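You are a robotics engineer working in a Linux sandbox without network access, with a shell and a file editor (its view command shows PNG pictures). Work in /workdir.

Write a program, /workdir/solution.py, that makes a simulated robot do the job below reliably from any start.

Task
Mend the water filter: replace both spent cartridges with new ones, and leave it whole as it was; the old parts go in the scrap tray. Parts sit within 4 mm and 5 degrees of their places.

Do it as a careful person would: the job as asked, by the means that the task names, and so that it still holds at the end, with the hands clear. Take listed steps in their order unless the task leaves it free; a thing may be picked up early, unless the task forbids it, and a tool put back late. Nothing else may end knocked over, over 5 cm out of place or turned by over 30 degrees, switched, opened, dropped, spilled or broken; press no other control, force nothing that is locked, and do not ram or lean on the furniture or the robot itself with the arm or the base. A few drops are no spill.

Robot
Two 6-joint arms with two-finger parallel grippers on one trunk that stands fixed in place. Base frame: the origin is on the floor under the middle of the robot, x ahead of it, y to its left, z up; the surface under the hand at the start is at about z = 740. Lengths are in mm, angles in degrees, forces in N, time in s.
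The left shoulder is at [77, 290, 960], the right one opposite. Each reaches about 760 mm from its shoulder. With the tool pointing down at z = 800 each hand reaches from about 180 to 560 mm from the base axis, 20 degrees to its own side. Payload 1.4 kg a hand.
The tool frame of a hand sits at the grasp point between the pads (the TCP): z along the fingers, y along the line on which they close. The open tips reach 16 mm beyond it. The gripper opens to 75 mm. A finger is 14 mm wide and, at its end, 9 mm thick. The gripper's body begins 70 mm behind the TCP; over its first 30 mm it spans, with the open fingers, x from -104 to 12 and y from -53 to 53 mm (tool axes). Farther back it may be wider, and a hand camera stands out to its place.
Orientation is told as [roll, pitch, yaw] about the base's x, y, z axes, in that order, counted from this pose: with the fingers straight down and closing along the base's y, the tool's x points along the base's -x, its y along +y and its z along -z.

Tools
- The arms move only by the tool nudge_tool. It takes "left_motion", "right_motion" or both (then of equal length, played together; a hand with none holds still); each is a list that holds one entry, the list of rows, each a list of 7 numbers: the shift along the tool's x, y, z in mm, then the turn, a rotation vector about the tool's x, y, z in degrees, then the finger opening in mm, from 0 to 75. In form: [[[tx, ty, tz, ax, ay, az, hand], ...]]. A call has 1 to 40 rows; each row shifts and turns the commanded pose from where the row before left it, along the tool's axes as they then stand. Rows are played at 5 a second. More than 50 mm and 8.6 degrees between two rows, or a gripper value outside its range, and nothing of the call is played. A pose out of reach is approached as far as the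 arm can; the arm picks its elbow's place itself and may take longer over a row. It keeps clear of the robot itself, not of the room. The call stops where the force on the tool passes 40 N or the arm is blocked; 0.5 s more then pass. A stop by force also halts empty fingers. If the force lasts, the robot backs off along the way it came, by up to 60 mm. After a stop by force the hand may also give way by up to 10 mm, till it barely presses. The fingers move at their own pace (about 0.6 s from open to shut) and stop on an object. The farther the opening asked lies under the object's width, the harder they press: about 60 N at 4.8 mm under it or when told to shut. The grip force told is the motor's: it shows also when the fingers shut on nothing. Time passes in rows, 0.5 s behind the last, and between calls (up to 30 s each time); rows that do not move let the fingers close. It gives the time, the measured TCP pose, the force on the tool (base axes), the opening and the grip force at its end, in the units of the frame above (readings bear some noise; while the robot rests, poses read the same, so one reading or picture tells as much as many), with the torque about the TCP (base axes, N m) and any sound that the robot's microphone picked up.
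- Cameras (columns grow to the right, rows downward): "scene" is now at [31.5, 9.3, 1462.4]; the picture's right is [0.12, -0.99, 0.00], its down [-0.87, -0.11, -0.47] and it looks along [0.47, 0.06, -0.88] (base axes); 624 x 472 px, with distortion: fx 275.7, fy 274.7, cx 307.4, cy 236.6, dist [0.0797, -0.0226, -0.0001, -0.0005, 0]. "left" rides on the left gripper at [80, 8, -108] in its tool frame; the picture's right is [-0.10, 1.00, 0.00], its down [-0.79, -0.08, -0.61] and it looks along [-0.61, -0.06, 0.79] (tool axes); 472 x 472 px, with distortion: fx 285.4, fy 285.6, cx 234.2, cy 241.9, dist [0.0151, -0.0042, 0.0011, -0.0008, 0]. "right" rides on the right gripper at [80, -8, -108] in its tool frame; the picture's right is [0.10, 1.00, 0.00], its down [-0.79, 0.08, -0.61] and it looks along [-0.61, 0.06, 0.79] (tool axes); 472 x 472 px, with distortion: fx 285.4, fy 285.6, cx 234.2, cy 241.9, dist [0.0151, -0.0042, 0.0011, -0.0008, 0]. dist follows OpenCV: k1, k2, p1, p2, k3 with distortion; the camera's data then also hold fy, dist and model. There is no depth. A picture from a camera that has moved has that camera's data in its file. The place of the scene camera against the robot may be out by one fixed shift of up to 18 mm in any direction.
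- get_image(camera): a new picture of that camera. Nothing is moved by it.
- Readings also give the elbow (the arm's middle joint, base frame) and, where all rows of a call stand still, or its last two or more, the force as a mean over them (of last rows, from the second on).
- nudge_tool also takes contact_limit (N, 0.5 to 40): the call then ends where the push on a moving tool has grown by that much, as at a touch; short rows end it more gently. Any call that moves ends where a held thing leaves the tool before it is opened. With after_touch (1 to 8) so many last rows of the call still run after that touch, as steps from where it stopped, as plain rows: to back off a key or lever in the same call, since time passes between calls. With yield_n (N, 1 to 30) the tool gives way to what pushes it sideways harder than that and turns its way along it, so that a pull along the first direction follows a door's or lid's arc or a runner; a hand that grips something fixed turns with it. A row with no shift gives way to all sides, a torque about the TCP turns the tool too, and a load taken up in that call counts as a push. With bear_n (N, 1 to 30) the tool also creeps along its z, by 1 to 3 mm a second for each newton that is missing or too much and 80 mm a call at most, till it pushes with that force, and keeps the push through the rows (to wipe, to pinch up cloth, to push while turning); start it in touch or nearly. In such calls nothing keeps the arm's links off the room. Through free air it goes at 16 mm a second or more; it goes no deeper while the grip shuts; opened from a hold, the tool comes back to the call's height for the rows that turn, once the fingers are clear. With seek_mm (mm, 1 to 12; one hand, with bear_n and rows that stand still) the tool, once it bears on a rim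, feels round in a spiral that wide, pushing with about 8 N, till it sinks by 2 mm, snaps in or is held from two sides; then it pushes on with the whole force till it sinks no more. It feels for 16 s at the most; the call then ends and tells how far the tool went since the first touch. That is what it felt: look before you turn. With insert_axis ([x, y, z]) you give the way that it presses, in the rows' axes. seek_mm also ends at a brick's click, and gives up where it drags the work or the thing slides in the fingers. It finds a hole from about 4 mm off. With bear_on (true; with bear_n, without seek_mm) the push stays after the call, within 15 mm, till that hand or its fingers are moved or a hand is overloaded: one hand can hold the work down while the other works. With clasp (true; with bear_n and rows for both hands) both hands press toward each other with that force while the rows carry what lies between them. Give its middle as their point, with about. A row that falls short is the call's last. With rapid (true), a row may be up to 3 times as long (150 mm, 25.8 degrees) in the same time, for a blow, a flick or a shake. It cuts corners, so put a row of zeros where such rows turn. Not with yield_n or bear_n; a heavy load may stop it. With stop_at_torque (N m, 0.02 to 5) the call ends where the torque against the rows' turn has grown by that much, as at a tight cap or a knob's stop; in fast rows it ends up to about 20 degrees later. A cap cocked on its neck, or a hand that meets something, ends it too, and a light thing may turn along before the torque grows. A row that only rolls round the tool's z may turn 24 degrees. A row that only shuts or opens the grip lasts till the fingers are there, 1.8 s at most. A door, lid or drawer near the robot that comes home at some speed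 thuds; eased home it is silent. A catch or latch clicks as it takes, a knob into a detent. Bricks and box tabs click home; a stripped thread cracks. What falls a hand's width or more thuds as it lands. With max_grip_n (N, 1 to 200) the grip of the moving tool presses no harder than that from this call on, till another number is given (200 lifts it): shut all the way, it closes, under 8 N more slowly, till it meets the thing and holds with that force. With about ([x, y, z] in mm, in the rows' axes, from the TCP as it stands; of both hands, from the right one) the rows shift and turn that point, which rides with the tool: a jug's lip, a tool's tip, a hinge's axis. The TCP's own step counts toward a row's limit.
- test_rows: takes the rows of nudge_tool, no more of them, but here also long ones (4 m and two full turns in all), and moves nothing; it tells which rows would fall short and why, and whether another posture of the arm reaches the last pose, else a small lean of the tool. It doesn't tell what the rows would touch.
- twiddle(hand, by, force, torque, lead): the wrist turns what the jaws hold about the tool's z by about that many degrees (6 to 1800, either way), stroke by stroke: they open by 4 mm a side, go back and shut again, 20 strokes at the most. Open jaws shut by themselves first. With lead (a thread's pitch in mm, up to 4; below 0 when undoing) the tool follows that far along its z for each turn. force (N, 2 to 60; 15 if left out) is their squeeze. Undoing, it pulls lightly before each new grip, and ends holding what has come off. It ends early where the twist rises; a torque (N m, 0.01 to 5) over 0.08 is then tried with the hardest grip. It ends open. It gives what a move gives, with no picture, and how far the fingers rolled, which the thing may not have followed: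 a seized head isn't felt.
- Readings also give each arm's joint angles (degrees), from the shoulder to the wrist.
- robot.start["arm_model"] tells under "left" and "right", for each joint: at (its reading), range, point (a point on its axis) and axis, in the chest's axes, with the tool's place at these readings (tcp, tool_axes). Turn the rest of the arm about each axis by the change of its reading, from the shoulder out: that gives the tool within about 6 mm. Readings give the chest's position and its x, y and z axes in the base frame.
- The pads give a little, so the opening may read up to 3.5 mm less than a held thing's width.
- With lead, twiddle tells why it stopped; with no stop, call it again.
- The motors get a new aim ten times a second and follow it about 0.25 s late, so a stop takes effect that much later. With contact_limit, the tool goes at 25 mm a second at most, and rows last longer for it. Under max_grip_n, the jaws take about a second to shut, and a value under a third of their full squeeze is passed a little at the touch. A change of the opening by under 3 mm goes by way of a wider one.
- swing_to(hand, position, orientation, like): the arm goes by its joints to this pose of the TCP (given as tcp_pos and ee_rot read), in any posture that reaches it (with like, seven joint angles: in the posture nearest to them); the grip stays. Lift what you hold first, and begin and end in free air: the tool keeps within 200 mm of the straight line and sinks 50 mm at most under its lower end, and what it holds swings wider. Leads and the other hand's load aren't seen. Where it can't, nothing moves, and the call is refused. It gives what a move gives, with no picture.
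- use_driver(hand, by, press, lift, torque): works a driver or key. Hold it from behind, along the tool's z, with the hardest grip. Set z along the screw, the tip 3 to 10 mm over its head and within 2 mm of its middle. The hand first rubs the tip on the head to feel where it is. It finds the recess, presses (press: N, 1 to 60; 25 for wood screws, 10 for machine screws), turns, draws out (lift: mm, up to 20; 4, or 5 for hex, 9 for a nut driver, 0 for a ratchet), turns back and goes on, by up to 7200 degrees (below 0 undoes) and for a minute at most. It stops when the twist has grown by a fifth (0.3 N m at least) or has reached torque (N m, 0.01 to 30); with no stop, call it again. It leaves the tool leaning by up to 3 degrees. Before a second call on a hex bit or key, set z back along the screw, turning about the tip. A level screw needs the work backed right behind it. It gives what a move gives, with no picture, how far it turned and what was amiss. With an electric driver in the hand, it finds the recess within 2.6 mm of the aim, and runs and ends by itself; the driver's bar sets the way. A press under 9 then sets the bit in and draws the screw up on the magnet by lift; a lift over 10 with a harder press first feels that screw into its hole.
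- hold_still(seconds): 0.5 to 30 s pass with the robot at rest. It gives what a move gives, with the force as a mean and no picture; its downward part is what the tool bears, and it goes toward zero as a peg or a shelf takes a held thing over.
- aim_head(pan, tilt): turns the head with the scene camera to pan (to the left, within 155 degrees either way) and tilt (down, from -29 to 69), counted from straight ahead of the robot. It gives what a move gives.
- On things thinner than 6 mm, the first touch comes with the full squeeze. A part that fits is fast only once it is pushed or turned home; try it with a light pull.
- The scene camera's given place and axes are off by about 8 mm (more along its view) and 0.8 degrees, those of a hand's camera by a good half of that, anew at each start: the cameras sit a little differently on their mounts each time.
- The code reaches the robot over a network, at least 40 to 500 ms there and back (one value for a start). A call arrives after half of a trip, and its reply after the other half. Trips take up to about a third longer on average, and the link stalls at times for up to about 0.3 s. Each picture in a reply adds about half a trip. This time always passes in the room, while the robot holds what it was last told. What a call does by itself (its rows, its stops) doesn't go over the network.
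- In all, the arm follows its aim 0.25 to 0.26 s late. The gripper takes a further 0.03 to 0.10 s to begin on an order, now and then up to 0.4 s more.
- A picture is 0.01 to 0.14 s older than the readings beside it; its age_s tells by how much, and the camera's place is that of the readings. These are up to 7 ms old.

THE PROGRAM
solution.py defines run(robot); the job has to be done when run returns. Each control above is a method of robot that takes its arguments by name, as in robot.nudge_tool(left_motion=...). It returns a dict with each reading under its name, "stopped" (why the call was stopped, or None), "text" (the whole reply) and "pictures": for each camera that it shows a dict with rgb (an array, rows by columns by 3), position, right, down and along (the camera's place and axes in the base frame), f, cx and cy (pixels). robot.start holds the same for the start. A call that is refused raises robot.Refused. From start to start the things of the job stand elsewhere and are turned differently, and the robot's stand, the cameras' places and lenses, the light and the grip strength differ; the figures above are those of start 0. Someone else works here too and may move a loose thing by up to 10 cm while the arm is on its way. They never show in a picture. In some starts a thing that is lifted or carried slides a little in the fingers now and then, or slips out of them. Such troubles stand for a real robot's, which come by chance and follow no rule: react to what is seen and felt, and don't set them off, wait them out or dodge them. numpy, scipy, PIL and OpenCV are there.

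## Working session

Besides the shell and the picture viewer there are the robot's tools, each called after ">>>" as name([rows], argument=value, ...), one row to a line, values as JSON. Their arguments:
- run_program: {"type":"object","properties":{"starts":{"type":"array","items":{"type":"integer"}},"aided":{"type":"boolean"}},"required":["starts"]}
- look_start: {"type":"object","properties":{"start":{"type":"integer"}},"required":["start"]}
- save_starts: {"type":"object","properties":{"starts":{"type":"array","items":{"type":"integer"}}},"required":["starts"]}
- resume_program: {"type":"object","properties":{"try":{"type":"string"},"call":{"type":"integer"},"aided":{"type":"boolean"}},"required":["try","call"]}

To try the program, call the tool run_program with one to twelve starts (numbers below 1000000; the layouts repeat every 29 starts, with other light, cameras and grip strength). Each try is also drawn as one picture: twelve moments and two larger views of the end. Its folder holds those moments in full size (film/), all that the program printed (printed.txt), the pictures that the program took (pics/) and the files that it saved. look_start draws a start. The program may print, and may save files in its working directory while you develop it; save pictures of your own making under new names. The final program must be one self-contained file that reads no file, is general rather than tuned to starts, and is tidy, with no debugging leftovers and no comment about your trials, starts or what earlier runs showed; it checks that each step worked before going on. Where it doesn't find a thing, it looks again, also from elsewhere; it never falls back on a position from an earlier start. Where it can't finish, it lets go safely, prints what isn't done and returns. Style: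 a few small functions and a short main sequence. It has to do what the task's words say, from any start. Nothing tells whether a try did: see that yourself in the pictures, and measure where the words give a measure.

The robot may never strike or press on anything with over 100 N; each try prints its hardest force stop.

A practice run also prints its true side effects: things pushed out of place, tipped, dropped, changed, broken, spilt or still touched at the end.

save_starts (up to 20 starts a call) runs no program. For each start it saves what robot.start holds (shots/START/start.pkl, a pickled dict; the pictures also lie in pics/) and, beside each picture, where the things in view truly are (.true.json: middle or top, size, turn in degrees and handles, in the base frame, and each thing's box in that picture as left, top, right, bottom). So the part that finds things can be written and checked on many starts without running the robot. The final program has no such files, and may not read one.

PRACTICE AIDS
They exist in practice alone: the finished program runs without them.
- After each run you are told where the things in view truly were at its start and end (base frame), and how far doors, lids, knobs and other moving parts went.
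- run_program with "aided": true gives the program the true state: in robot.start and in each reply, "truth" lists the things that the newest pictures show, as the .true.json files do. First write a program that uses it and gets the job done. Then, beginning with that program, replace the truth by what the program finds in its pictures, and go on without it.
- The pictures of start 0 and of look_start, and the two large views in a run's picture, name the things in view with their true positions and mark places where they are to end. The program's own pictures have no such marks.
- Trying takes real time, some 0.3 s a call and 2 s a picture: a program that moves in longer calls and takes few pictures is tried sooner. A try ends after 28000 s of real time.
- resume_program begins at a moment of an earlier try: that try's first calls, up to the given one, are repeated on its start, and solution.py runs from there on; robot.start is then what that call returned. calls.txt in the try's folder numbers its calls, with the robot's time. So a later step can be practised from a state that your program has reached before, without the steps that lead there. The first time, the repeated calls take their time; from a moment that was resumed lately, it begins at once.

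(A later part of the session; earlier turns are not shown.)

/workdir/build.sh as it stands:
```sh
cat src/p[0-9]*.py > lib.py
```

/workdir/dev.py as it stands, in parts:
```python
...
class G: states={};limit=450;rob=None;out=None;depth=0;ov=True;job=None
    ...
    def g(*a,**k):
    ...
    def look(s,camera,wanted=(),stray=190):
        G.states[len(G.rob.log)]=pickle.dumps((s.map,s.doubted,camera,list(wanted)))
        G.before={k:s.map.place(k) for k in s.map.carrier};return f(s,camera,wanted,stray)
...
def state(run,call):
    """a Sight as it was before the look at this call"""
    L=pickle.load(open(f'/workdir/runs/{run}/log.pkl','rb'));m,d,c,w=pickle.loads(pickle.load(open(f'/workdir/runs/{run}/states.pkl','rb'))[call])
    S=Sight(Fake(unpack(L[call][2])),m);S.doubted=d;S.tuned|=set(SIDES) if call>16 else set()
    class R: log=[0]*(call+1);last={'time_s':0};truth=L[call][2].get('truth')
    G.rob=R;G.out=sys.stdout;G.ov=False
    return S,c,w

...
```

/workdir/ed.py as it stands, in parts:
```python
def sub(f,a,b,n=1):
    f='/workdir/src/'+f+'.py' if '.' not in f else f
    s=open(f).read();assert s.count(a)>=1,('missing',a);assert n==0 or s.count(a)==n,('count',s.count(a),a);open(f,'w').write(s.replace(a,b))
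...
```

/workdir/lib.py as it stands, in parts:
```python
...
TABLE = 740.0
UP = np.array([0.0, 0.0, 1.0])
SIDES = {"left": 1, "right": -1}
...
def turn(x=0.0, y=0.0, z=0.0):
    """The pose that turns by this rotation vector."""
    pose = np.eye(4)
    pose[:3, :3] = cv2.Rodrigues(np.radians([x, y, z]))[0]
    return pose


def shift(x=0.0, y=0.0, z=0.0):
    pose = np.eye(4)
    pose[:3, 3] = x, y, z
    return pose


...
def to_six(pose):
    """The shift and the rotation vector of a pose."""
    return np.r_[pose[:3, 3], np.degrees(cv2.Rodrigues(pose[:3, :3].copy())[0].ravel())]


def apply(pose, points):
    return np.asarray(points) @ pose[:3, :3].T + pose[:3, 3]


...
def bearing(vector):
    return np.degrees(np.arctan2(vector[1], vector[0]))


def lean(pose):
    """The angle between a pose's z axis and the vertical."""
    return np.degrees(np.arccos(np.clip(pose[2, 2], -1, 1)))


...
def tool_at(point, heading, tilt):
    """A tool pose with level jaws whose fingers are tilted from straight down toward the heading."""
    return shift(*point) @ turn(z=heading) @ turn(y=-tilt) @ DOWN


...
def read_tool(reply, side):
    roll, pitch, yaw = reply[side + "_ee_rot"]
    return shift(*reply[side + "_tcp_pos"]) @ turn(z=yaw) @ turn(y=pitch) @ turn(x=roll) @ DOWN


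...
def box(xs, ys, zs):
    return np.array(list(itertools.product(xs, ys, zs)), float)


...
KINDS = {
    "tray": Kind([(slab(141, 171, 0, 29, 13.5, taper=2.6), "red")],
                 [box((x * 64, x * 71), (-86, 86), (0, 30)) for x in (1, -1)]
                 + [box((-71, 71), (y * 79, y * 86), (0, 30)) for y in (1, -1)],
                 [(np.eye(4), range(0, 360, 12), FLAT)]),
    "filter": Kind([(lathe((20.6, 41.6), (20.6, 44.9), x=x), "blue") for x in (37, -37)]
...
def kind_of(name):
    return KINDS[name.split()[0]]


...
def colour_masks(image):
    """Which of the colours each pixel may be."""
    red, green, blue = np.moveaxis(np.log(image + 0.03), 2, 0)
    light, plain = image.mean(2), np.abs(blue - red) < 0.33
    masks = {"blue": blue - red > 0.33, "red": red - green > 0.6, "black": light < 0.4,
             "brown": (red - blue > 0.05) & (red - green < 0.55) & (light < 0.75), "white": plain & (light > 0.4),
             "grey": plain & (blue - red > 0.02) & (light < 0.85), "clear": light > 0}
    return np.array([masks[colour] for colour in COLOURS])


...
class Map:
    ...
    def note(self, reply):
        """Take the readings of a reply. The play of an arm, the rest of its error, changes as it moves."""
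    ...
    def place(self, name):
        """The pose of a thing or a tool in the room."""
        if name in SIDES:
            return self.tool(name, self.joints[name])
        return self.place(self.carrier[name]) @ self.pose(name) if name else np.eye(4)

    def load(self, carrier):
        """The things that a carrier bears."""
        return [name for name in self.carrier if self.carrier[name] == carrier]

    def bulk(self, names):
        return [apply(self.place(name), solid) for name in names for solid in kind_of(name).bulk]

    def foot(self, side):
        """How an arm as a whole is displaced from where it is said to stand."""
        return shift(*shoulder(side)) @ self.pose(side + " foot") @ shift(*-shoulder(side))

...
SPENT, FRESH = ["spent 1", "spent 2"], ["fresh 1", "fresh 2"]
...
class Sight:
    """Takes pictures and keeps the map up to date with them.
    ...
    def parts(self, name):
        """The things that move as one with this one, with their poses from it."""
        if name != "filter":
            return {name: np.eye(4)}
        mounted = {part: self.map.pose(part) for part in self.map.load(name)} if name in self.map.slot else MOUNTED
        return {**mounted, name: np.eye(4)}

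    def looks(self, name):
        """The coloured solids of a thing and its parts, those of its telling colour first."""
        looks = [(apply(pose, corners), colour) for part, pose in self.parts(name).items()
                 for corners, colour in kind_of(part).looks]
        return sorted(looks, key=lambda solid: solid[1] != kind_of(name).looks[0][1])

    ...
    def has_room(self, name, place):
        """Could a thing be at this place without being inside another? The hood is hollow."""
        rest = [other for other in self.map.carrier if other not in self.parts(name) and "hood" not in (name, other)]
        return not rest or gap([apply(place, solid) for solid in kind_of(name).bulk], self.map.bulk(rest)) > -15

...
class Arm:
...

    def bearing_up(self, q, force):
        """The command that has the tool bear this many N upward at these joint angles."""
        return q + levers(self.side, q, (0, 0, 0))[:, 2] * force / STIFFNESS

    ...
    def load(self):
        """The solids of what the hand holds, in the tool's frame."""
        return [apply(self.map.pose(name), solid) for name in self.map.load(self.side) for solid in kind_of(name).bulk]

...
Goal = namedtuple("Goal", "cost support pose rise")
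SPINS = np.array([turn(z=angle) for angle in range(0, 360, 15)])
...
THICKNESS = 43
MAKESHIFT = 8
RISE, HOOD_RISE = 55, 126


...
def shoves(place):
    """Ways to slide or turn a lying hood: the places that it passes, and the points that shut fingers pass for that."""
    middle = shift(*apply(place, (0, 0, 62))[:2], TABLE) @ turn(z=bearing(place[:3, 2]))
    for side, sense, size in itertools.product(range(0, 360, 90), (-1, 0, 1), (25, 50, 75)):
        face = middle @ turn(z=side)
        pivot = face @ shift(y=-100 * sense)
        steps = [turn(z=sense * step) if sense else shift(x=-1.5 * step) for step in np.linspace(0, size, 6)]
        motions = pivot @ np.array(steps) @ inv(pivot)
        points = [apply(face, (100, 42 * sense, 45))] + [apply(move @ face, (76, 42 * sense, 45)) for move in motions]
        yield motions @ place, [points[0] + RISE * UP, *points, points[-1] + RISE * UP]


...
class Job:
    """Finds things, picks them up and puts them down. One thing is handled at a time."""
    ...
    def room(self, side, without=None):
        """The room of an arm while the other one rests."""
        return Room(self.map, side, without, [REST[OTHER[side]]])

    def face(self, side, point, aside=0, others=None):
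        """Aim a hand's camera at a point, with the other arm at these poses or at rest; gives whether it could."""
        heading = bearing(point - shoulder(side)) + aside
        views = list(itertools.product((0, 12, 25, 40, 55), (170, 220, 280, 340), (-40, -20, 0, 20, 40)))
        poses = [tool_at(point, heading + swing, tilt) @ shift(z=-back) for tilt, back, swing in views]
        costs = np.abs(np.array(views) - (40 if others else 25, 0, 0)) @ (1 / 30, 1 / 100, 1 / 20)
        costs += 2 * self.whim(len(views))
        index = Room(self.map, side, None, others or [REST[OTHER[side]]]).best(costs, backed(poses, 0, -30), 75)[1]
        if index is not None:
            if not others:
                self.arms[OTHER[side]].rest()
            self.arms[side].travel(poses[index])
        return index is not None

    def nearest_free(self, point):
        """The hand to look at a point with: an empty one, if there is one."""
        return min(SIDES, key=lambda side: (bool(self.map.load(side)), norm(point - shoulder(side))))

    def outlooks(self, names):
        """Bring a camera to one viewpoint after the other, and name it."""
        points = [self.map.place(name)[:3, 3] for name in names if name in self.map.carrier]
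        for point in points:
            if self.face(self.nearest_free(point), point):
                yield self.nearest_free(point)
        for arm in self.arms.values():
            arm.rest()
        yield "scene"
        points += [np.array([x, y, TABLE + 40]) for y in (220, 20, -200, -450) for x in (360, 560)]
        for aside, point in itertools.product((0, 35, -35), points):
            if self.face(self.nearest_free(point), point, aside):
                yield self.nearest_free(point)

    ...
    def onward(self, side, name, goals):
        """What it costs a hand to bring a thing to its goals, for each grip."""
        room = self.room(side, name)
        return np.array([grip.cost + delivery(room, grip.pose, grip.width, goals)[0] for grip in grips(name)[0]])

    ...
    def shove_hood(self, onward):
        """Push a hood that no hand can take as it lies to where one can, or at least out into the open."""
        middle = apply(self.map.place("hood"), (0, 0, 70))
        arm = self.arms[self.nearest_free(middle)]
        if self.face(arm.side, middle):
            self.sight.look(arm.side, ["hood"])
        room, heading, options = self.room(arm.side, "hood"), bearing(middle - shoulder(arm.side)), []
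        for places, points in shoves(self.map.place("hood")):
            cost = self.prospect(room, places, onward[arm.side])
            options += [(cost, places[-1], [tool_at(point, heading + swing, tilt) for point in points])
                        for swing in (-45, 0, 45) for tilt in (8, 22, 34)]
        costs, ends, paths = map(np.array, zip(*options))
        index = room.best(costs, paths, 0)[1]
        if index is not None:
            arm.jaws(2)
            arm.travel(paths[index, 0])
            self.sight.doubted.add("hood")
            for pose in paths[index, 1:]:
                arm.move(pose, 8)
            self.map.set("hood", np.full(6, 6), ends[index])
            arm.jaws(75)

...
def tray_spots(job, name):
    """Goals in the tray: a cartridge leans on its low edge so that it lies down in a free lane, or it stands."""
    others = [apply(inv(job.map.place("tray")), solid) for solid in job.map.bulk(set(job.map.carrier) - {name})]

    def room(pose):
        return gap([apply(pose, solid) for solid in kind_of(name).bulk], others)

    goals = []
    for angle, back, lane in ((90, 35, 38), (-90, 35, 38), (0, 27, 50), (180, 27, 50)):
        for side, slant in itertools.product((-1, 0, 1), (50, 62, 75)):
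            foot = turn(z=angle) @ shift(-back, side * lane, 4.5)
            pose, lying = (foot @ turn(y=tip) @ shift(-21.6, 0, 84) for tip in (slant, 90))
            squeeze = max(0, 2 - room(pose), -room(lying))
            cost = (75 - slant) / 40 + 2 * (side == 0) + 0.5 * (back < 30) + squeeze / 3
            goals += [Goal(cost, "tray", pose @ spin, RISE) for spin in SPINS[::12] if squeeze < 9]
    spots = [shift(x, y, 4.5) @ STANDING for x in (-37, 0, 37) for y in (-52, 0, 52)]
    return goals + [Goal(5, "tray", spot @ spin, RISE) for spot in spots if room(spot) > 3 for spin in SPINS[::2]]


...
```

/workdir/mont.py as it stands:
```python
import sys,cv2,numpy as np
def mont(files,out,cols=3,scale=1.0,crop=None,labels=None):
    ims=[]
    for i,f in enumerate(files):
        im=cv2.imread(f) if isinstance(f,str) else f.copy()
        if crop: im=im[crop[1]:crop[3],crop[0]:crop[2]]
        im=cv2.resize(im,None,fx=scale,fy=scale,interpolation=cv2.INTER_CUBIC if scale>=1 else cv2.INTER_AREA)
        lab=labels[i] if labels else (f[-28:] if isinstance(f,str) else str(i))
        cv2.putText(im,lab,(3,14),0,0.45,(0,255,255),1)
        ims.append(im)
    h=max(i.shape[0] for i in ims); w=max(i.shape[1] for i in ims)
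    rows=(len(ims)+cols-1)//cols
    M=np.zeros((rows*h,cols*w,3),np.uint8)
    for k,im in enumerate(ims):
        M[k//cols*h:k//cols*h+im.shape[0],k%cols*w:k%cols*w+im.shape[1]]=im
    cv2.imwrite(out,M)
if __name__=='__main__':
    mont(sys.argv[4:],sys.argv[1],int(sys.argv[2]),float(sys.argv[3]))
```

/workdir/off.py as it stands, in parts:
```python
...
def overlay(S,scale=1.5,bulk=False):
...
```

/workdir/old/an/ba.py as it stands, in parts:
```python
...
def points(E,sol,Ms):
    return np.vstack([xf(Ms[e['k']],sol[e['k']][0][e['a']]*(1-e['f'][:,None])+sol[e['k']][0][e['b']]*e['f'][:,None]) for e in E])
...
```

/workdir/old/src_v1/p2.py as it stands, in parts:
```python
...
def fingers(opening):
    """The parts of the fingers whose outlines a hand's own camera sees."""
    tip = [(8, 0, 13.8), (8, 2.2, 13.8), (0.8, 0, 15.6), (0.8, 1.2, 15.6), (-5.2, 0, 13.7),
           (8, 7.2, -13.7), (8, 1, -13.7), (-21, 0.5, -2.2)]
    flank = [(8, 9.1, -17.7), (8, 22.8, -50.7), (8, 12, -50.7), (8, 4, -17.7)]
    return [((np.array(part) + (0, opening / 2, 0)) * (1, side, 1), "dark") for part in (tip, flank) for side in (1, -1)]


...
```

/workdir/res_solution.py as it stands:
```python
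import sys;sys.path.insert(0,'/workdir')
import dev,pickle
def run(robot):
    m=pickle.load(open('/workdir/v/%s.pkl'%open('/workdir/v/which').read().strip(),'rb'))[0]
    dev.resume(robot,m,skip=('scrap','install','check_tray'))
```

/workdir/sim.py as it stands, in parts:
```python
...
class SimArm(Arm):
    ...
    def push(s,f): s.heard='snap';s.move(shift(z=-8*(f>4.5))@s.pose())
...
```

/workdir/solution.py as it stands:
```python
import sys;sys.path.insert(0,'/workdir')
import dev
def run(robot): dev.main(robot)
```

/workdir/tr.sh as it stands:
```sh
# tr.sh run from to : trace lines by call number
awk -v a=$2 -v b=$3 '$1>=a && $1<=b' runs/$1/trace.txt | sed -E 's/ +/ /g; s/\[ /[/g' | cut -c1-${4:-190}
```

```bash
cd /workdir && cat ed.py && python3 - <<'E'
import pickle
L=pickle.load(open('runs/033_start135/log.pkl','rb'));print(list(L[1][2]) if 0 else list(L[17][2]))
E
cat > e.py <<'E'
from ed import *
sub('p7','''    def bearing_up(self''','''    def anchor(self):
        """Aim the arm at where it stands; after a stop, the robot's own aim is not known."""
        reply = self.robot.hold_still(seconds=0.5)
        position, rotation, joints = (reply[self.side + key] for key in ("_tcp_pos", "_ee_rot", "_joint angles"))
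        self.command = read_tool(reply, self.side)
        with suppress(self.robot.Refused):
            reply = self.robot.swing_to(hand=self.side, position=position, orientation=rotation, like=joints)
        self.map.note(reply)

    def bearing_up(self''')
sub('p8','''        for arm in self.arms.values():
            if arm.opening == 0:
''','''        for arm in self.arms.values():
            arm.anchor()
            if arm.opening == 0:
''')
sub('p8','''    def face(self, side, point, aside=0, others=None):
        """Aim a hand's camera at a point, with the other arm at these poses or at rest; gives whether it could."""
''','''    def face(self, side, point, aside=0, others=None, distance=0):
        """Aim a hand's camera at a point, with the other arm at these poses or at rest; gives whether it could."""
''')
sub('p8','(40 if others else 25, 0, 0)) @','(40 if others else 25, distance, 0)) @')
sub('p8','''        for point in points:
            if self.face(self.nearest_free(point), point):
                yield self.nearest_free(point)
''','''        for point, distance in itertools.product(points, (FAR, 0)):
            if self.face(self.nearest_free(point), point, distance=distance):
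                yield self.nearest_free(point)
''')
sub('p8','''        points += [np.array([x, y, TABLE + 40]) for y in (220, 20, -200, -450) for x in (360, 560)]
        for aside, point in itertools.product((0, 35, -35), points):
            if self.face(self.nearest_free(point), point, aside):
''','''        table = box((330, 530), (220, 20, -200, -430, -660), [TABLE + 40])
        points += sorted(table, key=lambda spot: norm(spot - points[0]) if points else -spot[1])
        for (aside, distance), point in itertools.product(((0, FAR), (35, 0), (-35, FAR)), points):
            if self.face(self.nearest_free(point), point, aside, distance=distance):
''')
sub('p8','MAKESHIFT = 8\n','MAKESHIFT = 8\nFAR = 340\n')
sub('p9','''    return goals + [Goal(5, "tray", spot @ spin, RISE) for spot in spots if room(spot) > 3 for spin in SPINS[::2]]
''','''    return goals + [Goal(5 + max(0, 3 - room(spot)) / 2, "tray", spot @ spin, RISE)
                    for spot in spots if room(spot) > -11 for spin in SPINS[::2]]
''')
sub('p5','''        """Could a thing be at this place without being inside another? The hood is hollow."""
        rest = [other for other in self.map.carrier if other not in self.parts(name) and "hood" not in (name, other)]
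''','''        """Could a thing be at this place without being inside another? Some things fit into the hood."""
        rest = [other for other in self.map.carrier if other not in self.parts(name)
                and not ("hood" in (name, other) and {name, other} & {"filter", *SPENT, *FRESH})]
''')
sub('p8','''    """Ways to slide or turn a lying hood: the places that it passes, and the points that shut fingers pass for that."""
''','''    """Ways to slide or turn a lying hood: the places that it passes, and the (point, turn) of the pushing fingers."""
''')
sub('p8','''        points = [apply(face, (100, 42 * sense, 45))] + [apply(move @ face, (76, 42 * sense, 45)) for move in motions]
        yield motions @ place, [points[0] + RISE * UP, *points, points[-1] + RISE * UP]
''','''        pushes = [face @ shift(100, 42 * sense, 45), *(motions @ face @ shift(76, 42 * sense, 45))]
        pushes = [shift(z=RISE) @ pushes[0], *pushes, shift(z=RISE) @ pushes[-1]]
        yield motions @ place, [(push[:3, 3], to_six(inv(face) @ push)[5] - sense * size / 2) for push in pushes]
''')
sub('p8','''        for places, points in shoves(self.map.place("hood")):
''','''        for places, pushes in shoves(self.map.place("hood")):
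''')
sub('p8','''            options += [(cost, places[-1], [tool_at(point, heading + swing, tilt) for point in points])
                        for swing in (-45, 0, 45) for tilt in (8, 22, 34)]
''','''            for swing, tilt in itertools.product((-45, 0, 45), (8, 22, 34)):
                path = [tool_at(point, heading + swing, tilt) @ turn(z=-angle) for point, angle in pushes]
                options.append((cost, places[-1], path))
''')
E
python3 e.py && sh build.sh && cat fuzz3.py f3.sh sim.py
```

```text
def sub(f,a,b,n=1):
    f='/workdir/src/'+f+'.py' if '.' not in f else f
    s=open(f).read();assert s.count(a)>=1,('missing',a);assert n==0 or s.count(a)==n,('count',s.count(a),a);open(f,'w').write(s.replace(a,b))
def cut(f,a,b,new):
    f='/workdir/src/'+f+'.py' if '.' not in f else f
    s=open(f).read();i=s.index(a);j=s.index(b,i+1) if b else len(s);open(f,'w').write(s[:i]+new+s[j:])
['stopped', 'text', 'time_s', 'left_tcp_pos', 'left_ee_rot', 'left_wrist_force', 'left_mean force', 'left_torque', 'left_width', 'left_finger_force', 'left_joint angles', 'left_elbow', 'right_tcp_pos', 'right_ee_rot', 'right_wrist_force', 'right_mean force', 'right_torque', 'right_width', 'right_finger_force', 'right_joint angles', 'right_elbow', "right joints allow a turn about the tool's z of", 'chest position', 'chest axes', 'truth', 'pictures']
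"""kinematic test: a hood that lies on its side"""
from fuzz import *
def trial(seed):
    P=layout(seed);g=np.random.default_rng(seed+999);t=P['tray'][:3,3];n='hood'
    def G_(p): return min(gap(blk(n,p),blk(b,P[b])) for b in P)
    while 1:
        h=g.uniform(-180,180) if g.random()<.5 else g.choice([-30,150,180,0])+g.normal(0,20)
        p=shift(*t+(g.uniform(-80,130),g.uniform(-380,-130) if g.random()<.5 else g.uniform(-190,-130),29.3))@turn(z=h+90)@turn(x=90)@shift(z=-65)
        if p[1,0]>0: p=p@turn(z=180)
        if G_(p)>0: break
    sim.true_poses=lambda i:P
    def run(robot):
        job=lib.Job(robot);job.sight.look('scene')
        for a in job.arms.values(): a.rest()
        job.map.set('hood',np.zeros(6),p);job.sight.bare&=~((abs(GRID[:,0]-t[0])<86)&(abs(GRID[:,1]-t[1])<71))
        job.sight.bare|=(GRID[:,0]>t[0]-130)&(GRID[:,0]<t[0]+260)&(GRID[:,1]<t[1]-72)
        d=lambda p:'%s h%.0f'%(apply(p,(0,0,65))[:2].round(),bearing(p[:3,2]))
        job.notes.append('seed %d tray %s at %s:'%(seed,t[:2],d(p)))
        job.map.set('spent 1',np.zeros(6),shift(*t+(-40,46,26))@turn(x=-90))
        for k in range(8):
            job.troubles=k+1;job.sight.doubted.clear()
            try: (put_on_hood if seed%2 else park_hood)(job);job.notes.append('OK%d'%k);break
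            except Trouble as e: job.notes.append('[%s]'%(d(job.map.place('hood')) if 'no hand' in str(e) else e))
        else: job.notes.append('FAIL');return
        if seed%2==0:
            for k in range(9):
                job.troubles=k
                try: put_on_hood(job);job.notes.append('ON%d'%k);break
                except Trouble as e: job.notes.append('x')
            else: job.notes.append('FAIL')
    lib.run=run;sim.main(0)
for s in (range(int(A[1]),int(A[2])) if A[0]=='r' else map(int,A)): trial(s)
export OMP_NUM_THREADS=1; (python3 fuzz3.py r $1 $2 > /tmp/a 2>&1 & python3 fuzz3.py r $2 $3 > /tmp/b 2>&1; wait); cat /tmp/a /tmp/b | sed -E 's/^0 [0-9]+s //; s/rows [0-9]+ looks [0-9]+ //; s/ +/ /g; s/\.//g; s/ eye t[0-9]+ h-?[0-9]+//g; s/ho:[rl]w[0-9]+ t[0-9]+ h-?[0-9]+ ->\([-0-9,]+\) t[0-9]+ h-?[0-9]+ l0\|/P/g; s/tray \[[^]]*\] //; s/\[\[[^]]*\] h-?[0-9]+\]/s/g; s/seed //; s/ at .*:/:/; s/ //g' | tr '\n' ' '
"""kinematic test of the planner on true layouts"""
from off import *
import os
def true_poses(i):
    T=lay.things(i);g=lambda n:[t for t in T if t['name']==n];P={}
    h=g('filter hood')[0];P['filter']=shift(*h['centre'][:2],740)@turn(z=h['yaw'])
    t=g('scrap tray');P['tray']=shift(*t[0]['centre'][:2],740)@turn(z=t[0]['yaw'])
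    old=pickle.load(open(f'v/poses{i}.pkl','rb')) if os.path.exists(f'v/poses{i}.pkl') else {}
    fix=P['filter']@inv(old['filter']) if old else None
    for n,k in(('leaflet','filter leaflet'),('holder','cartridge holder')):
        t=g(k)
        if t: P[n]=shift(*t[0]['centre'][:2],740)@turn(z=t[0]['yaw'])
        elif n in old: P[n]=fix@old[n]
        elif n=='leaflet': P[n]=shift(h['centre'][0]+215,h['centre'][1],740)@turn(z=-90)
    for k,t in enumerate(g('fresh cartridge')):
        p=shift(*t['centre'])@shift(z=46)
        if t['tilt']>5:
            o=min((old[n] for n in FRESH),key=lambda o:norm(apply(o,(0,0,-46))-t['centre']));p=o.copy();p[:3,3]+=t['centre']-apply(o,(0,0,-46))
        P[FRESH[k]]=p
    return P
class SimRobot:
    class Refused(Exception): pass
    def __init__(s,start): s.start=start
class SimSight(Sight):
    def check_camera(s,side): return True
    def look(s,camera,wanted=(),stray=0):
        if camera!="scene" and len(s.job.eyes)==2 and camera==s.job.eyes[1] and not s.job.notes[-1].startswith("eye") and s.map.load(s.job.eyes[0]): p=s.map.place(camera);s.job.notes.append("eye t%.0f h%.0f"%(180-lean(p),bearing(p[:3,2])))
        m=s.map;s.job.looks+=1;s.tuned|=set(SIDES)
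        if not m.carrier:
            for n,p in s.P.items(): m.set(n,np.zeros(6),p)
            for n,p in MOUNTED.items(): m.set(n,np.zeros(6),m.place('filter')@p,'filter')
            f=s.P['filter'][:3,3];t=s.P['tray'][:3,3]
            s.bare=(GRID[:,0]>f[0]-120)&(GRID[:,0]<f[0]+300)&(GRID[:,1]<f[1]+380)&(GRID[:,1]>t[1]-350)
        return list(m.carrier)
class SimArm(Arm):
    def follow(s,goals,fine=1):
        s.job.rows+=len(goals)+3;s.job.calls+=1
        for q in goals:
            if np.minimum(q-LOWEST,HIGHEST-q).min()<-3: print('   OUT OF RANGE',s.side,q);break
        s.map.joints[s.side]=goals[-1];return np.zeros(6)
    def push(s,f): s.heard='snap';s.move(shift(z=-8*(f>4.5))@s.pose())
    def jaws(s,o):
        s.opening=o;s.job.rows+=4
        s.map.width[s.side]=o if o else s.job.nextw
def patch(job,V):
    og=job.grasp
    def grasp(arm,name,grip,spin):
        job.nextw=grip.width;p=job.map.place(name)@spin@grip.pose
        job.notes.append('%s:%s%s t%.0f h%.0f'%(name[:2],arm.side[0],'LOW' if grip.pose[2,3]<-30 and name!='hood' else 'w%d'%grip.width if name=='hood' else '',180-lean(p),bearing(p[:3,2])))
        og(arm,name,grip,spin)
    job.grasp=grasp
    orl=job.release
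    def release(arm):
        p=arm.pose();job.notes.append('->(%.0f,%.0f) t%.0f h%.0f l%.0f|'%(*p[:2,3],180-lean(p),bearing(p[:3,2]),lean(job.map.place(arm.held()))))
        n=arm.held();P=job.map.place(n)
        if n=='hood' : P[2,3]=770 if P[2,3]>750 else 740
        elif n in FRESH: P[2,3]-=2
        else: P[2,3]+=4
        job.map.set(n,np.zeros(6),P,arm.side)
        orl(arm)
    job.release=release
_route=Room.route
def route(s,goal,opening,load):
    t=time.time()
    try: r=_route(s,goal,opening,load)
    except Trouble:
        p=s.map.place(s.side);print('   route fail',s.side,p[:3,3],'gap %.1f'%s.gap(p,opening,load),s.map.joints[s.side],'->',goal[:3,3],'gap %.1f'%s.gap(goal,opening,load),s.map.reading(s.side,goal));raise
    if VERB: print('   route',s.side,len(r),'%.1fs'%(time.time()-t),goal[:3,3],s.map.reading(s.side,goal))
    return r
Room.route=route
VERB='-v' in sys.argv
def persist(job,step,*names):
    try: step(job,*names)
    except Trouble as t: print('   FAIL',step.__name__,names,t);return str(t)
lib.persist=persist
def main(i,V=False):
    st=pickle.load(open(f'shots/{i}/start.pkl','rb'));lib.Sight,lib.Arm=SimSight,SimArm
    J=lib.Job;holder=[]
    def make(robot):
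        job=J(robot);job.sight.P=true_poses(i);job.sight.job=job;job.rows=job.calls=job.looks=0;job.notes=[]
        for a in job.arms.values(): a.job=job
        patch(job,V);holder.append(job);return job
    lib.Job=make;t=time.time()
    lib.print=lambda *a:0
    try: lib.run(SimRobot(st))
    finally: lib.Job=J
    job=holder[0];print(i,'%.0fs rows %d looks %d'%(time.time()-t,job.rows,job.looks),' '.join(job.notes),flush=True)
    return job
if __name__=='__main__':
    for i in [int(a) for a in sys.argv[1:] if a!='-v']: main(i)
```

```bash
cd /workdir && python3 - <<'E'
from ed import *
sub('p8','itertools.product(points, (FAR, 0))','itertools.product(points, (0, FAR))')
sub('/workdir/sim.py','''    def push(s,f):''','''    def anchor(s): pass
    def push(s,f):''')
E
sh build.sh
cat > q.py <<'E'
from dev import *
m=pickle.loads(pickle.load(open('runs/033_start135/states.pkl','rb'))[146])[0]
S,c,w=state('033_start135',146);S.look(c,w)
job=Job.__new__(Job);job.map=S.map;job.sight=S;job.troubles=0
goals=tray_spots(job,'spent 2');print(len(goals),sorted({round(float(g.cost),2) for g in goals}))
for s in SIDES: print(s,np.round(job.onward(s,'spent 2',goals),1))
S,c,w=state('033_start133',251);S.look(c,w,800)
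pickle.dump(pickle.loads(pickle.load(open('runs/033_start133/states.pkl','rb'))[193]),open('v/m133.pkl','wb'))
E
python3 q.py; time sh f3.sh 0 20 40
```

```text
146    0  =look right fir(6,-1,0|0) sp1(-4,1,-9|7) hod(6,-1,-0|0) try(7,-1,-0|0) let(6,-0,0|0) ERR spent1(-0,-1,4|-6)
84 [1.07, 1.39, 1.69, 6.18, 7.6, 10.02, 11.69, 11.91]
left [ inf  inf 10.8 11.   7.3  8.3 10.7  inf  inf  inf  inf  inf  inf  inf  inf  inf  inf  inf]
right [ 7.4  7.1  7.3  7.9  8.7 10.7 10.   9.5  inf  inf  inf  inf  inf  inf  inf  inf  inf  inf]
251    0  =look right sp1 hod(132,543,-8|128) try let ERR 
0:sPOK1PON0 1:PPOK0 2:ssssssssFAIL 3:ssssssssFAIL 4:POK0PON0 5:PPOK0 6:sPOK1PON0 7:PPOK0 8:sPOK1PON0 9:sPPOK1 10:POK0PON0 11:sPPOK1 12:sPOK1PON0 13:sPsPOK2 14:sPOK1PON0 15:ssPPOK2 16:sPOK1PON0 17:PPOK0 18:POK0PON0 19:sPPOK1 20:sPOK1PON0 21:sPPOK1 22:POK0PON0 23:sPPOK1 24:sPOK1PON0 25:PPOK0 26:POK0xxPPON2 27:PPOK0 28:sPOK1PON0 29:sPPOK1 30:POK0PON0 31:PPOK0 32:sPOK1PON0 33:PPOK0 34:POK0PON0 35:ssssPPOK4 36:sPOK1PON0 37:PPOK0 38:POK0PON0 39:PPOK0 
real	2m53.861s
user	4m53.546s
sys	0m1.315s
```

```bash
cd /workdir && cat > q.py <<'E'
from dev import *
S,c,w=state('033_start133',251)
oc=Sight.candidates
def cand(s,view,name):
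    r=sorted(oc(s,view,name),key=lambda i:-i[0])
    for sc,f,g,sp in r[:5]: print(name,round(sc,2),f.shown,f.agreed,(s.map.eye(view)@f.pose)[:3,3],round(lean(s.map.eye(view)@f.pose)),s.has_room(name,s.map.eye(view)@f.pose))
    return r
Sight.candidates=cand
S.look(c,['hood'],800);cv2.imwrite('v/a.png',overlay(S,1.5))
E
python3 q.py; python3 fuzz3.py 2 3 | cut -c1-420
```

```text
hood 0.75 [73 28] [66. 12.] [ 505.1 -173.9  762.7] 80 False
hood 0.75 [74 29] [68.  6.] [ 511.3 -174.2  763. ] 80 False
hood 0.66 [61 21] [53.  3.] [ 480.1 -141.8  766.8] 93 True
hood 0.63 [59 17] [49.  2.] [ 453.4 -152.1  767.7] 90 False
hood 0.46 [68 58] [41. 19.] [ 474.9 -443.1  775.1] 80 False
251    0  =look right sp1 hod(132,543,-8|128) try let ERR 
0 24s rows 486 looks 9 seed 2 tray [ 485. -290.] at [ 585. -620.] h-22: [[ 571. -655.] h-22] [[ 595. -620.] h-47] [[ 631. -599.] h-72] [[ 673. -594.] h-97] [[ 678. -637.] h-72] [[ 678. -637.] h-72] [[ 678. -637.] h-72] [[ 678. -637.] h-72] FAIL
0 22s rows 666 looks 9 seed 3 tray [ 485. -340.] at [ 562. -636.] h-51: [[ 536. -668.] h-26] [[ 562. -636.] h-51] [[ 536. -668.] h-26] [[ 562. -636.] h-51] [[ 536. -668.] h-26] [[ 562. -636.] h-51] [[ 536. -668.] h-26] [[ 562. -636.] h-51] FAIL
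```

View /workdir/v/a.png

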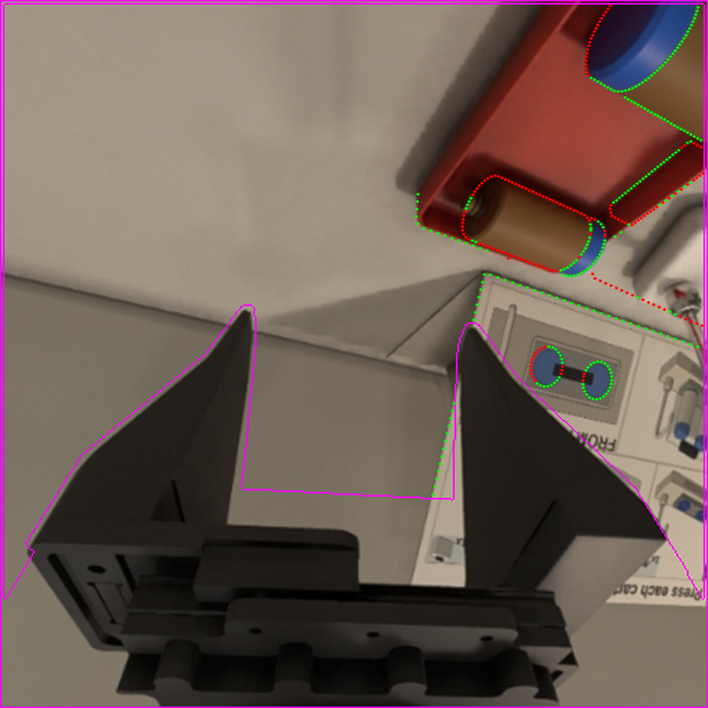

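```bash
cd /workdir && python3 - <<'E'
from ed import *
sub('p3','''    light, plain = image.mean(2), np.abs(blue - red) < 0.33
    masks = {"blue": blue - red > 0.33, "red": red - green > 0.6, "black": light < 0.4,
''','''    light, plain, reddish = image.mean(2), np.abs(blue - red) < 0.33, red - green > 0.6
    masks = {"blue": blue - red > 0.33, "red": reddish, "black": (light < 0.4) & ~reddish,
''')
E
sh build.sh; python3 q.py; echo m133 > v/which; cp res_solution.py solution.py; sed -n '190,194p' runs/033_start133/calls.txt | cut -c1-100
```

```text
hood 0.17 [10 32] [5. 1.] [827.8 -79.7 767.3] 90 False
hood 0.16 [10 75] [6. 9.] [577.5 -60.4 772.2] 94 False
hood 0.15 [15 69] [ 4. 12.] [ 541.4 -205.8  778.6] 4 True
hood 0.14 [59 70] [ 8. 16.] [ 564.7 -265.7  740.6] 1 False
hood 0.14 [11 30] [4. 3.] [ 813.1 -141.8  770.8] 88 False
251    0  =look right sp1 try let DOUBT {'hood'} ERR 
190 419.8 s nudge_tool
191 421.9 s nudge_tool
192 422.1 s get_image
193 423.2 s get_image
194 430.4 s nudge_tool
```

>>> resume_program(try="033_start133", call=191, aided=true)

```text
start 133: the program ran to its end; ended at 692 s after 145 calls; force stops 0; side effects: none; picture: runs/034_start133/film.png
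truly, at the start (base frame, mm): water filter middle [482.0, -112.0, 828.0], turned -63.0 degrees; filter hood middle [476.0, -90.0, 839.0], turned -63.0 degrees; fresh cartridge middle [427.0, 63.0, 794.0], turned 111.0 degrees; fresh cartridge middle [442.0, 138.0, 794.0], turned 174.0 degrees; spent cartridge middle [460.0, -57.0, 825.0], turned -63.0 degrees; spent cartridge middle [493.0, -124.0, 825.0], turned -63.0 degrees; filter scrap top [485.0, -340.0, 744.0], turned -90.0 degrees; scrap tray middle [485.0, -340.0, 755.0], turned -90.0 degrees; filter leaflet middle [714.0, -99.0, 873.0], turned -91.0 degrees
truly, at the end (base frame, mm): water filter middle [481.0, -112.0, 828.0], turned -63.0 degrees; filter hood middle [477.0, -90.0, 839.0], turned 117.0 degrees; fresh cartridge middle [492.0, -124.0, 825.0], turned 48.0 degrees; fresh cartridge middle [459.0, -58.0, 825.0], turned 142.0 degrees; spent cartridge middle [545.0, -338.0, 766.0], turned -1.0 degrees; spent cartridge middle [426.0, -330.0, 766.0], turned 0.0 degrees; filter scrap top [485.0, -340.0, 744.0], turned -90.0 degrees; scrap tray middle [485.0, -340.0, 755.0], turned -90.0 degrees
31 no hand can take hood; 65 no hand can take hood; 85 the right arm was stopped;
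calls 146 t 691.9 cpu 42
```

```bash
cd /workdir && sh tr.sh 034_start133 0 146 150 | grep -v '=move\|=settle\|=jaws\|=push' | head -70;  python3 - <<'E'
import pickle,numpy as np
L=pickle.load(open('runs/034_start133/log.pkl','rb'))
last=None
for k,(n,kw,r) in enumerate(L[:90]):
    for t in r.get('truth',[]) or []:
        if 'hood' in t['name']:
            s=str((t['centre'],t['yaw'],t['tilt'])).replace('.0','').replace(' ','')
            if s!=last: print(k,s,end=' ')
            last=s
E
```

```text
 3 420 =look scene fir sp2(3,-4,8|0) try let DOUBT {'hood'} ERR spent2(1,1,6|1)
 3 420 take_off_hood 
 4 425 =travel (250,420,1040 t10 h30) l miss [0.1 -2.9 0. ] [-0.1 -0.2 0. ] F[-2 -3 -2] w75.0
 5 430 =travel (323,-591,921 t25 h-48) r miss [-1.5 -0.8 -1.5] [0. 0.5 0.3] F[-3 3 -2] w75.0
 6 430 =look right DOUBT {'hood'} ERR 
 7 435 =travel (275,-537,1076 t25 h-48) r miss [-0.1 -1.1 2.7] [0. -0.6 0.4] F[1 0 1] w75.0
 8 435 =look right DOUBT {'hood'} ERR 
 9 438 =travel (250,-420,1040 t10 h-30) r miss [-2.4 -0.3 1.2] [0.1 -0.1 0.2] F[-2 1 0] w75.0
 10 438 =look scene fir sp1 sp2(-0,-1,-3|0) try let hor fr2 DOUBT {'hood'} ERR 
 11 441 =travel (275,-537,1076 t25 h-48) r miss [1.5 0. -2.4] [-0.1 0.5 -0.3] F[0 1 -1] w75.0
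 12 441 =look right DOUBT {'hood'} ERR 
 13 444 =travel (244,-545,1088 t25 h-53) r miss [-0. 0.2 -0.2] [-0.1 -0.3 -0.2] F[-2 3 -4] w75.0
 14 444 =look right DOUBT {'hood'} ERR 
 15 448 =travel (356,-527,1040 t40 h-37) r miss [0.8 -0.4 0.8] [0. 0.3 -0.3] F[0 -2 1] w75.0
 16 448 =look right DOUBT {'hood'} ERR 
 17 452 =travel (223,-379,1034 t25 h-26) r miss [1.2 0.5 -0.4] [0. -0.2 0.3] F[-1 0 0] w75.0
 18 452 =look right hod(24,41,0|32) try ERR hood(6,-5,-2|1)
 18 452 put_on_hood 
 18 452 pick hood
 18 452 shove_hood [329.8 -577.3 767.5] h159 l90
 19 458 =travel (279,-526,922 t25 h-46) r miss [0.2 2.5 -2.3] [-0.2 0.7 -0.4] F[1 -1 1] w75.0
 20 458 =look right hod(-2,1,1|0) ERR hood(5,-4,-1|1)
 22 465 =travel (333,-471,840 t8 h-46) r miss [-3.4 1.2 -0.7] [0.1 0.6 -0.3] F[0 0 1] w2.8
 31 483 =shove_hood [321.1 -622.4 769.1] h-176 l90
 31 483 TROUBLE no hand can take hood
 31 483 recover 
 35 488 put_on_hood 
 36 490 =travel (339,-568,923 t25 h-44) r miss [0.1 -1.5 0.7] [0.2 -0.3 -0.4] F[0 0 -1] w74.9
 37 490 =look right DOUBT {'hood'} ERR 
 38 494 =travel (287,-518,1077 t25 h-44) r miss [-0.9 0.2 1.3] [0.3 -0.5 -0. ] F[-2 2 -1] w74.9
 39 494 =look right hod(-15,-41,-3|16) ERR hood(4,-5,-3|1)
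 39 494 pick hood
 39 494 grasp right hood (240,-629,772 t40 h-11) grip (-0,5,139 t50 h-90)
 41 506 =travel (189,-619,834 t40 h-11) r miss [-1.2 2.8 -4.4] [0.2 -0.8 -0.1] F[1 3 -1] w74.9
 43 508 =look right hod(-1,-0,1|1) ERR hood(4,-5,-1|0)
 46 512 =look right hod ERR hood(4,-4,-1|0)
 52 523 =look right hod(1,-1,1|0)[in hand [-0.2 4.2 140.6] l89] ERR hood(5,-5,0|0)
 53 532 =travel (516,-638,936 t50 h-30) r miss [-1.9 1. -1.1] [0.1 0.2 0.9] F[-1 2 -2] w59.0
 55 534 =look right hod[in hand [-0.2 4.2 140.7] l0] ERR hood(6,-1,-2|-0)
 59 539 =look right hod[in hand [-0.1 4.2 140.8] l0] ERR hood(6,-1,-1|-0)
 62 545 release hood at [515.2 -634.8 738.7] lean 1
 65 549 =look right hod ERR hood(4,-1,-1|0)
 65 549 pick hood
 65 549 TROUBLE no hand can take hood
 65 549 recover 
 69 554 put_on_hood 
 69 554 pick hood
 69 554 grasp right hood (512,-634,879 t30 h-30) grip (-0,3,141 t30 h-90)
 71 561 =travel (477,-614,949 t30 h-30) r miss [1.1 -0.6 4.1] [0.1 -0.8 0.1] F[-4 3 -1] w75.1
 73 563 =look right hod ERR hood(4,-1,-1|0)
 75 566 =look right hod ERR hood(4,-0,-2|0)
 85 584 !! stopped in row 7 (right hand): the held thing left the tool; the commanded pose is now the measured one None 
 85 584 TROUBLE the right arm was stopped
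 85 584 recover 
 92 593 put_on_hood 
 93 598 =travel (433,-575,871 t40 h-36) r miss [0.8 0.2 -3. ] [-0.1 0.5 -0.1] F[2 -2 -1] w74.9
 94 598 =look right hod(-2,1,-1|1) ERR hood(7,-1,0|1)
 94 598 pick hood
 94 598 grasp right hood (513,-633,881 t32 h-31) grip (-0,3,141 t30 h-90)
 96 604 =travel (476,-612,948 t32 h-31) r miss [0.2 0.3 1.1] [0.3 -0.3 -0.1] F[-6 6 -3] w74.9
 98 605 =look right hod(-1,0,-1|1) ERR hood(6,-2,-1|1)
100 608 =look right hod ERR hood(6,-2,-1|1)
105 617 =look right hod[in hand [-0.3 3.4 141. ] l1] ERR hood(6,-0,-1|1)
106 626 =travel (473,-86,1036 t30 h28) r miss [0.7 2.1 -2.3] [-0. 0.1 0.1] F[1 1 -2] w58.9
107 631 =travel (343,38,945 t55 h-43) l miss [-2.2 0.2 -2.2] [0.7 0.8 -0.3] F[2 0 1] w75.0
109 633 =look right fir hod(-7,-2,-6|3)[in hand [-0.2 3.1 147.3] l3] hor fr2 ERR 
110 633 =look left let fr2 DOUBT {'tray'} ERR 
112 637 =look right fir hod[in hand [-0.2 2.9 147.3] l0] let hor fr2 DOUBT {'tray'} ERR 
113 637 =look left let fr2 DOUBT {'tray'} ERR 
115 641 =look right fir hod[in hand [-0.3 2.9 147.3] l0] hor fr2 DOUBT {'tray'} ERR 
0 ([324,-579,770],-112,90) 24 ([320,-595,770],-111,90) 25 ([316,-608,770],-110,90) 26 ([311,-617,770],-107,90) 27 ([308,-626,770],-105,90) 28 ([305,-635,770],-104,90) 29 ([304,-646,770],-103,90) 50 ([304,-644,793],-103,90) 51 ([304,-646,823],-103,90) 53 ([513,-645,865],59,1) 54 ([513,-645,865],60,1) 56 ([513,-646,825],60,1) 57 ([514,-646,825],60,1) 58 ([514,-646,826],60,0) 60 ([518,-648,817],60,1) 61 ([511,-642,811],60,1) 63 ([511,-642,809],60,0) 84 ([511,-641,810],60,0) 85 ([511,-643,809],59,0) 
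```

```bash
cd /workdir && cat > q.py <<'E'
from off import *
for run,a,b in (('034_start133',22,30),('033_start133',198,206),('030_start107',0,70),('031_start45',0,90)):
    L=pickle.load(open(f'runs/{run}/log.pkl','rb'));print(run);H=None
    for k in range(a,min(b,len(L))):
        n,kw,r=L[k]
        for t in r.get('truth',[]) or []:
            if 'hood' in t['name']: H=t
        if n!='nudge_tool' or r['right_width']>4 or H is None or r['right_tcp_pos'][2]>810: continue
        T=read_tool(r,'right');F=shift(*H['centre'])@turn(z=H['yaw']);P=inv(F)@T
        print(k,H['centre'][:2],H['yaw'],'tcp in hood',P[:2,3],'tool x',round(bearing(P[:3,0])),np.round(r['right_wrist_force']))
ims=[cv2.resize(cv2.imread('runs/034_start133/ov/%03d.jpg'%k),(400,400)) for k in (6,8,14,16,37)]
cv2.imwrite('v/a.png',np.hstack(ims))
E
python3 q.py
```

```text
034_start133
23 [324.0, -579.0] -112.0 tcp in hood [-98.  -38.3] tool x -125 [-2.  0. -0.]
24 [320.0, -595.0] -111.0 tcp in hood [-93.8 -38.7] tool x -126 [-0.  1.  0.]
25 [316.0, -608.0] -110.0 tcp in hood [-93.4 -41.1] tool x -122 [ 1. -1. -0.]
26 [311.0, -617.0] -107.0 tcp in hood [-92.3 -41. ] tool x -120 [ 0.  0. -1.]
27 [308.0, -626.0] -105.0 tcp in hood [-92.  -44.1] tool x -117 [-0.  0.  1.]
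28 [305.0, -635.0] -104.0 tcp in hood [-89.4 -46.5] tool x -113 [-1.  2.  0.]
29 [304.0, -646.0] -103.0 tcp in hood [-88.1 -48. ] tool x -109 [-0.  3.  0.]
033_start133
199 [325.0, -583.0] -144.0 tcp in hood [-95.5 -32.7] tool x -82 [-4.  2. -1.]
200 [318.0, -591.0] -142.0 tcp in hood [-85.3 -31.5] tool x -84 [ 2. -1. -1.]
201 [300.0, -602.0] -135.0 tcp in hood [-84.7 -32. ] tool x -90 [ 1.  1. -1.]
202 [284.0, -616.0] -130.0 tcp in hood [-84.7 -33.5] tool x -96 [-1.  2. -0.]
203 [269.0, -632.0] -124.0 tcp in hood [-82.9 -32.1] tool x -102 [-1.  2.  0.]
204 [250.0, -652.0] -123.0 tcp in hood [-84.1 -31.2] tool x -102 [ 0.  2. -0.]
205 [233.0, -677.0] -123.0 tcp in hood [-83.5 -31.7] tool x -102 [ 1. -1.  0.]
030_start107
8 [372.0, -446.0] -95.0 tcp in hood [ 38.  -94.6] tool x -156 [-0.  1. -0.]
9 [373.0, -446.0] -94.0 tcp in hood [ 38.3 -73.5] tool x -157 [-2.  1.  2.]
10 [379.0, -449.0] -90.0 tcp in hood [ 38.8 -71. ] tool x -161 [-1.  2.  0.]
11 [386.0, -452.0] -86.0 tcp in hood [ 38.4 -69.6] tool x -165 [-1.  0.  2.]
12 [394.0, -455.0] -82.0 tcp in hood [ 37.5 -69.2] tool x -169 [-2.  1.  1.]
13 [401.0, -456.0] -79.0 tcp in hood [ 38.8 -67. ] tool x -172 [ 0. -1.  1.]
14 [411.0, -455.0] -75.0 tcp in hood [ 39.3 -67. ] tool x -176 [-3.  2.  0.]
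15 [420.0, -453.0] -71.0 tcp in hood [ 38.4 -66.5] tool x -180 [-2.  1.  1.]
031_start45
8 [399.0, -403.0] -124.0 tcp in hood [ 39.8 -97.1] tool x -113 [ 0. -1. -0.]
9 [407.0, -408.0] -120.0 tcp in hood [ 35.3 -85.5] tool x -117 [-0.  0.  0.]
10 [419.0, -416.0] -111.0 tcp in hood [ 37.2 -84.4] tool x -126 [-2.  2.  0.]
11 [432.0, -422.0] -104.0 tcp in hood [ 40.1 -82.3] tool x -133 [ 0.  0. -1.]
12 [446.0, -426.0] -95.0 tcp in hood [ 40.7 -79.4] tool x -142 [-0.  1.  0.]
13 [461.0, -428.0] -87.0 tcp in hood [ 41.1 -76.5] tool x -150 [-2.  1.  0.]
14 [474.0, -429.0] -79.0 tcp in hood [ 40.9 -71.7] tool x -158 [-0.  0.  1.]
15 [491.0, -425.0] -71.0 tcp in hood [ 39.5 -70.5] tool x -166 [-2.  1.  1.]
```

View /workdir/v/a.png

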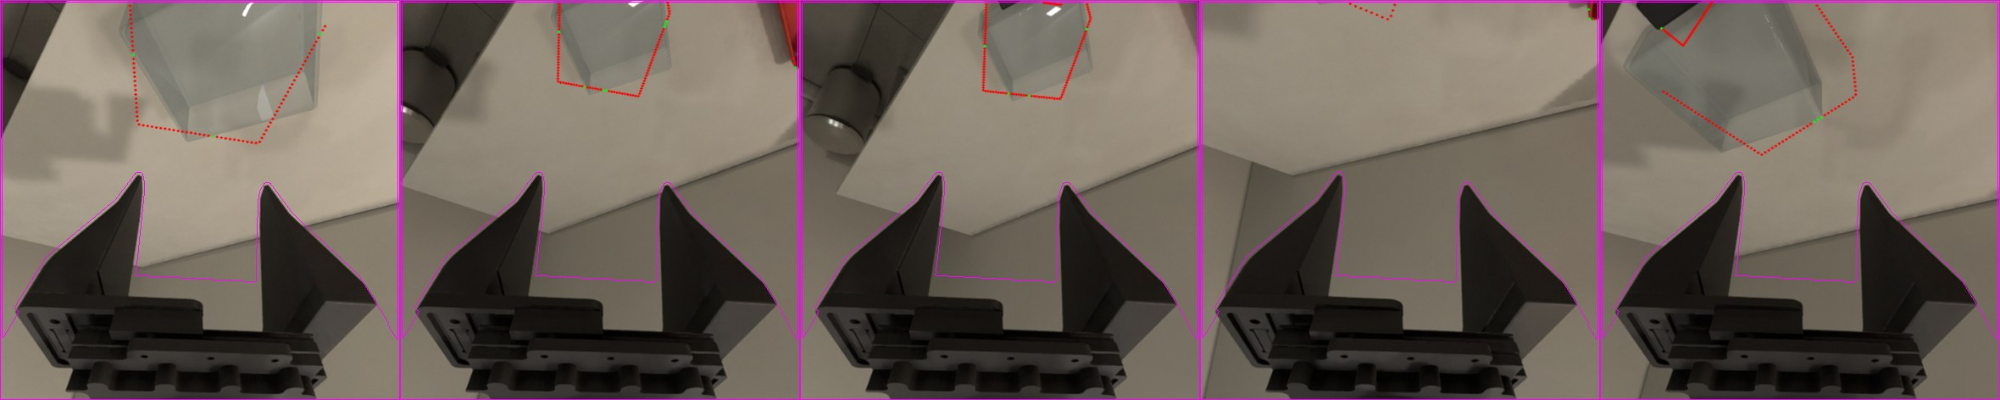

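```bash
cd /workdir && cat > e.py <<'E'
from ed import *
sub('p8','''        pushes = [face @ shift(100, 42 * sense, 45), *(motions @ face @ shift(76, 42 * sense, 45))]
''','''        pushes = [face @ shift(100, 45 * sense, 58), *(motions @ face @ shift(72, 45 * sense, 58))]
''')
sub('p8','''@ turn(z=-angle) for point, angle in pushes]''','''@ turn(z=-angle) @ shift(x=6) for point, angle in pushes]''')
sub('p8','''        poses = [tool_at(point, heading + swing, tilt) @ shift(z=-back) for tilt, back, swing in views]
''','''        poses = [tool_at(point, heading + swing, tilt) @ shift(0.4 * (back - 170), 0, -back)
                 for tilt, back, swing in views]
''')
sub('p8','''        points = [self.map.place(name)[:3, 3] for name in names if name in self.map.carrier]
''','''        points = [self.map.middle(name) for name in names if name in self.map.carrier]
''')
sub('p4','''    def foot(self, side):''','''    def middle(self, name):
        return np.vstack(self.bulk([name])).mean(0)

    def foot(self, side):''')
sub('p8','''        middle = apply(self.map.place("hood"), (0, 0, 70))
        arm =''','''        middle = self.map.middle("hood")
        arm =''')
E
python3 e.py; sh build.sh; python3 - <<'E'
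from off import *
for k in KINDS: print(k,np.vstack(KINDS[k].bulk).mean(0))
E
awk 'length>120' lib.py
```

```text
tray [ 0.  0. 15.]
filter [40.7 -4.7 52. ]
hood [ 0.   0.  95.2]
leaflet [  0.   99.4 238.1]
holder [-0.  -0.  11.9]
spent [ -0.   -0.  -55.9]
fresh [ -0.   -0.  -55.9]
```

```bash
cd /workdir && cat > e.py <<'E'
from ed import *
sub('p8','''        points = [self.map.middle(name) for name in names if name in self.map.carrier]
''','''        known = [name for name in names if name in self.map.carrier]
        points = [apply(self.map.place(name), kind_of(name).looks[0][0].mean(0)) for name in known]
''')
sub('p4','''    def middle(self, name):
        return np.vstack(self.bulk([name])).mean(0)

''','')
sub('p8','''        middle = self.map.middle("hood")
        arm =''','''        middle = apply(self.map.place("hood"), (0, 0, 70))
        arm =''')
E
python3 e.py; sh build.sh
```

```text
(no output)
```

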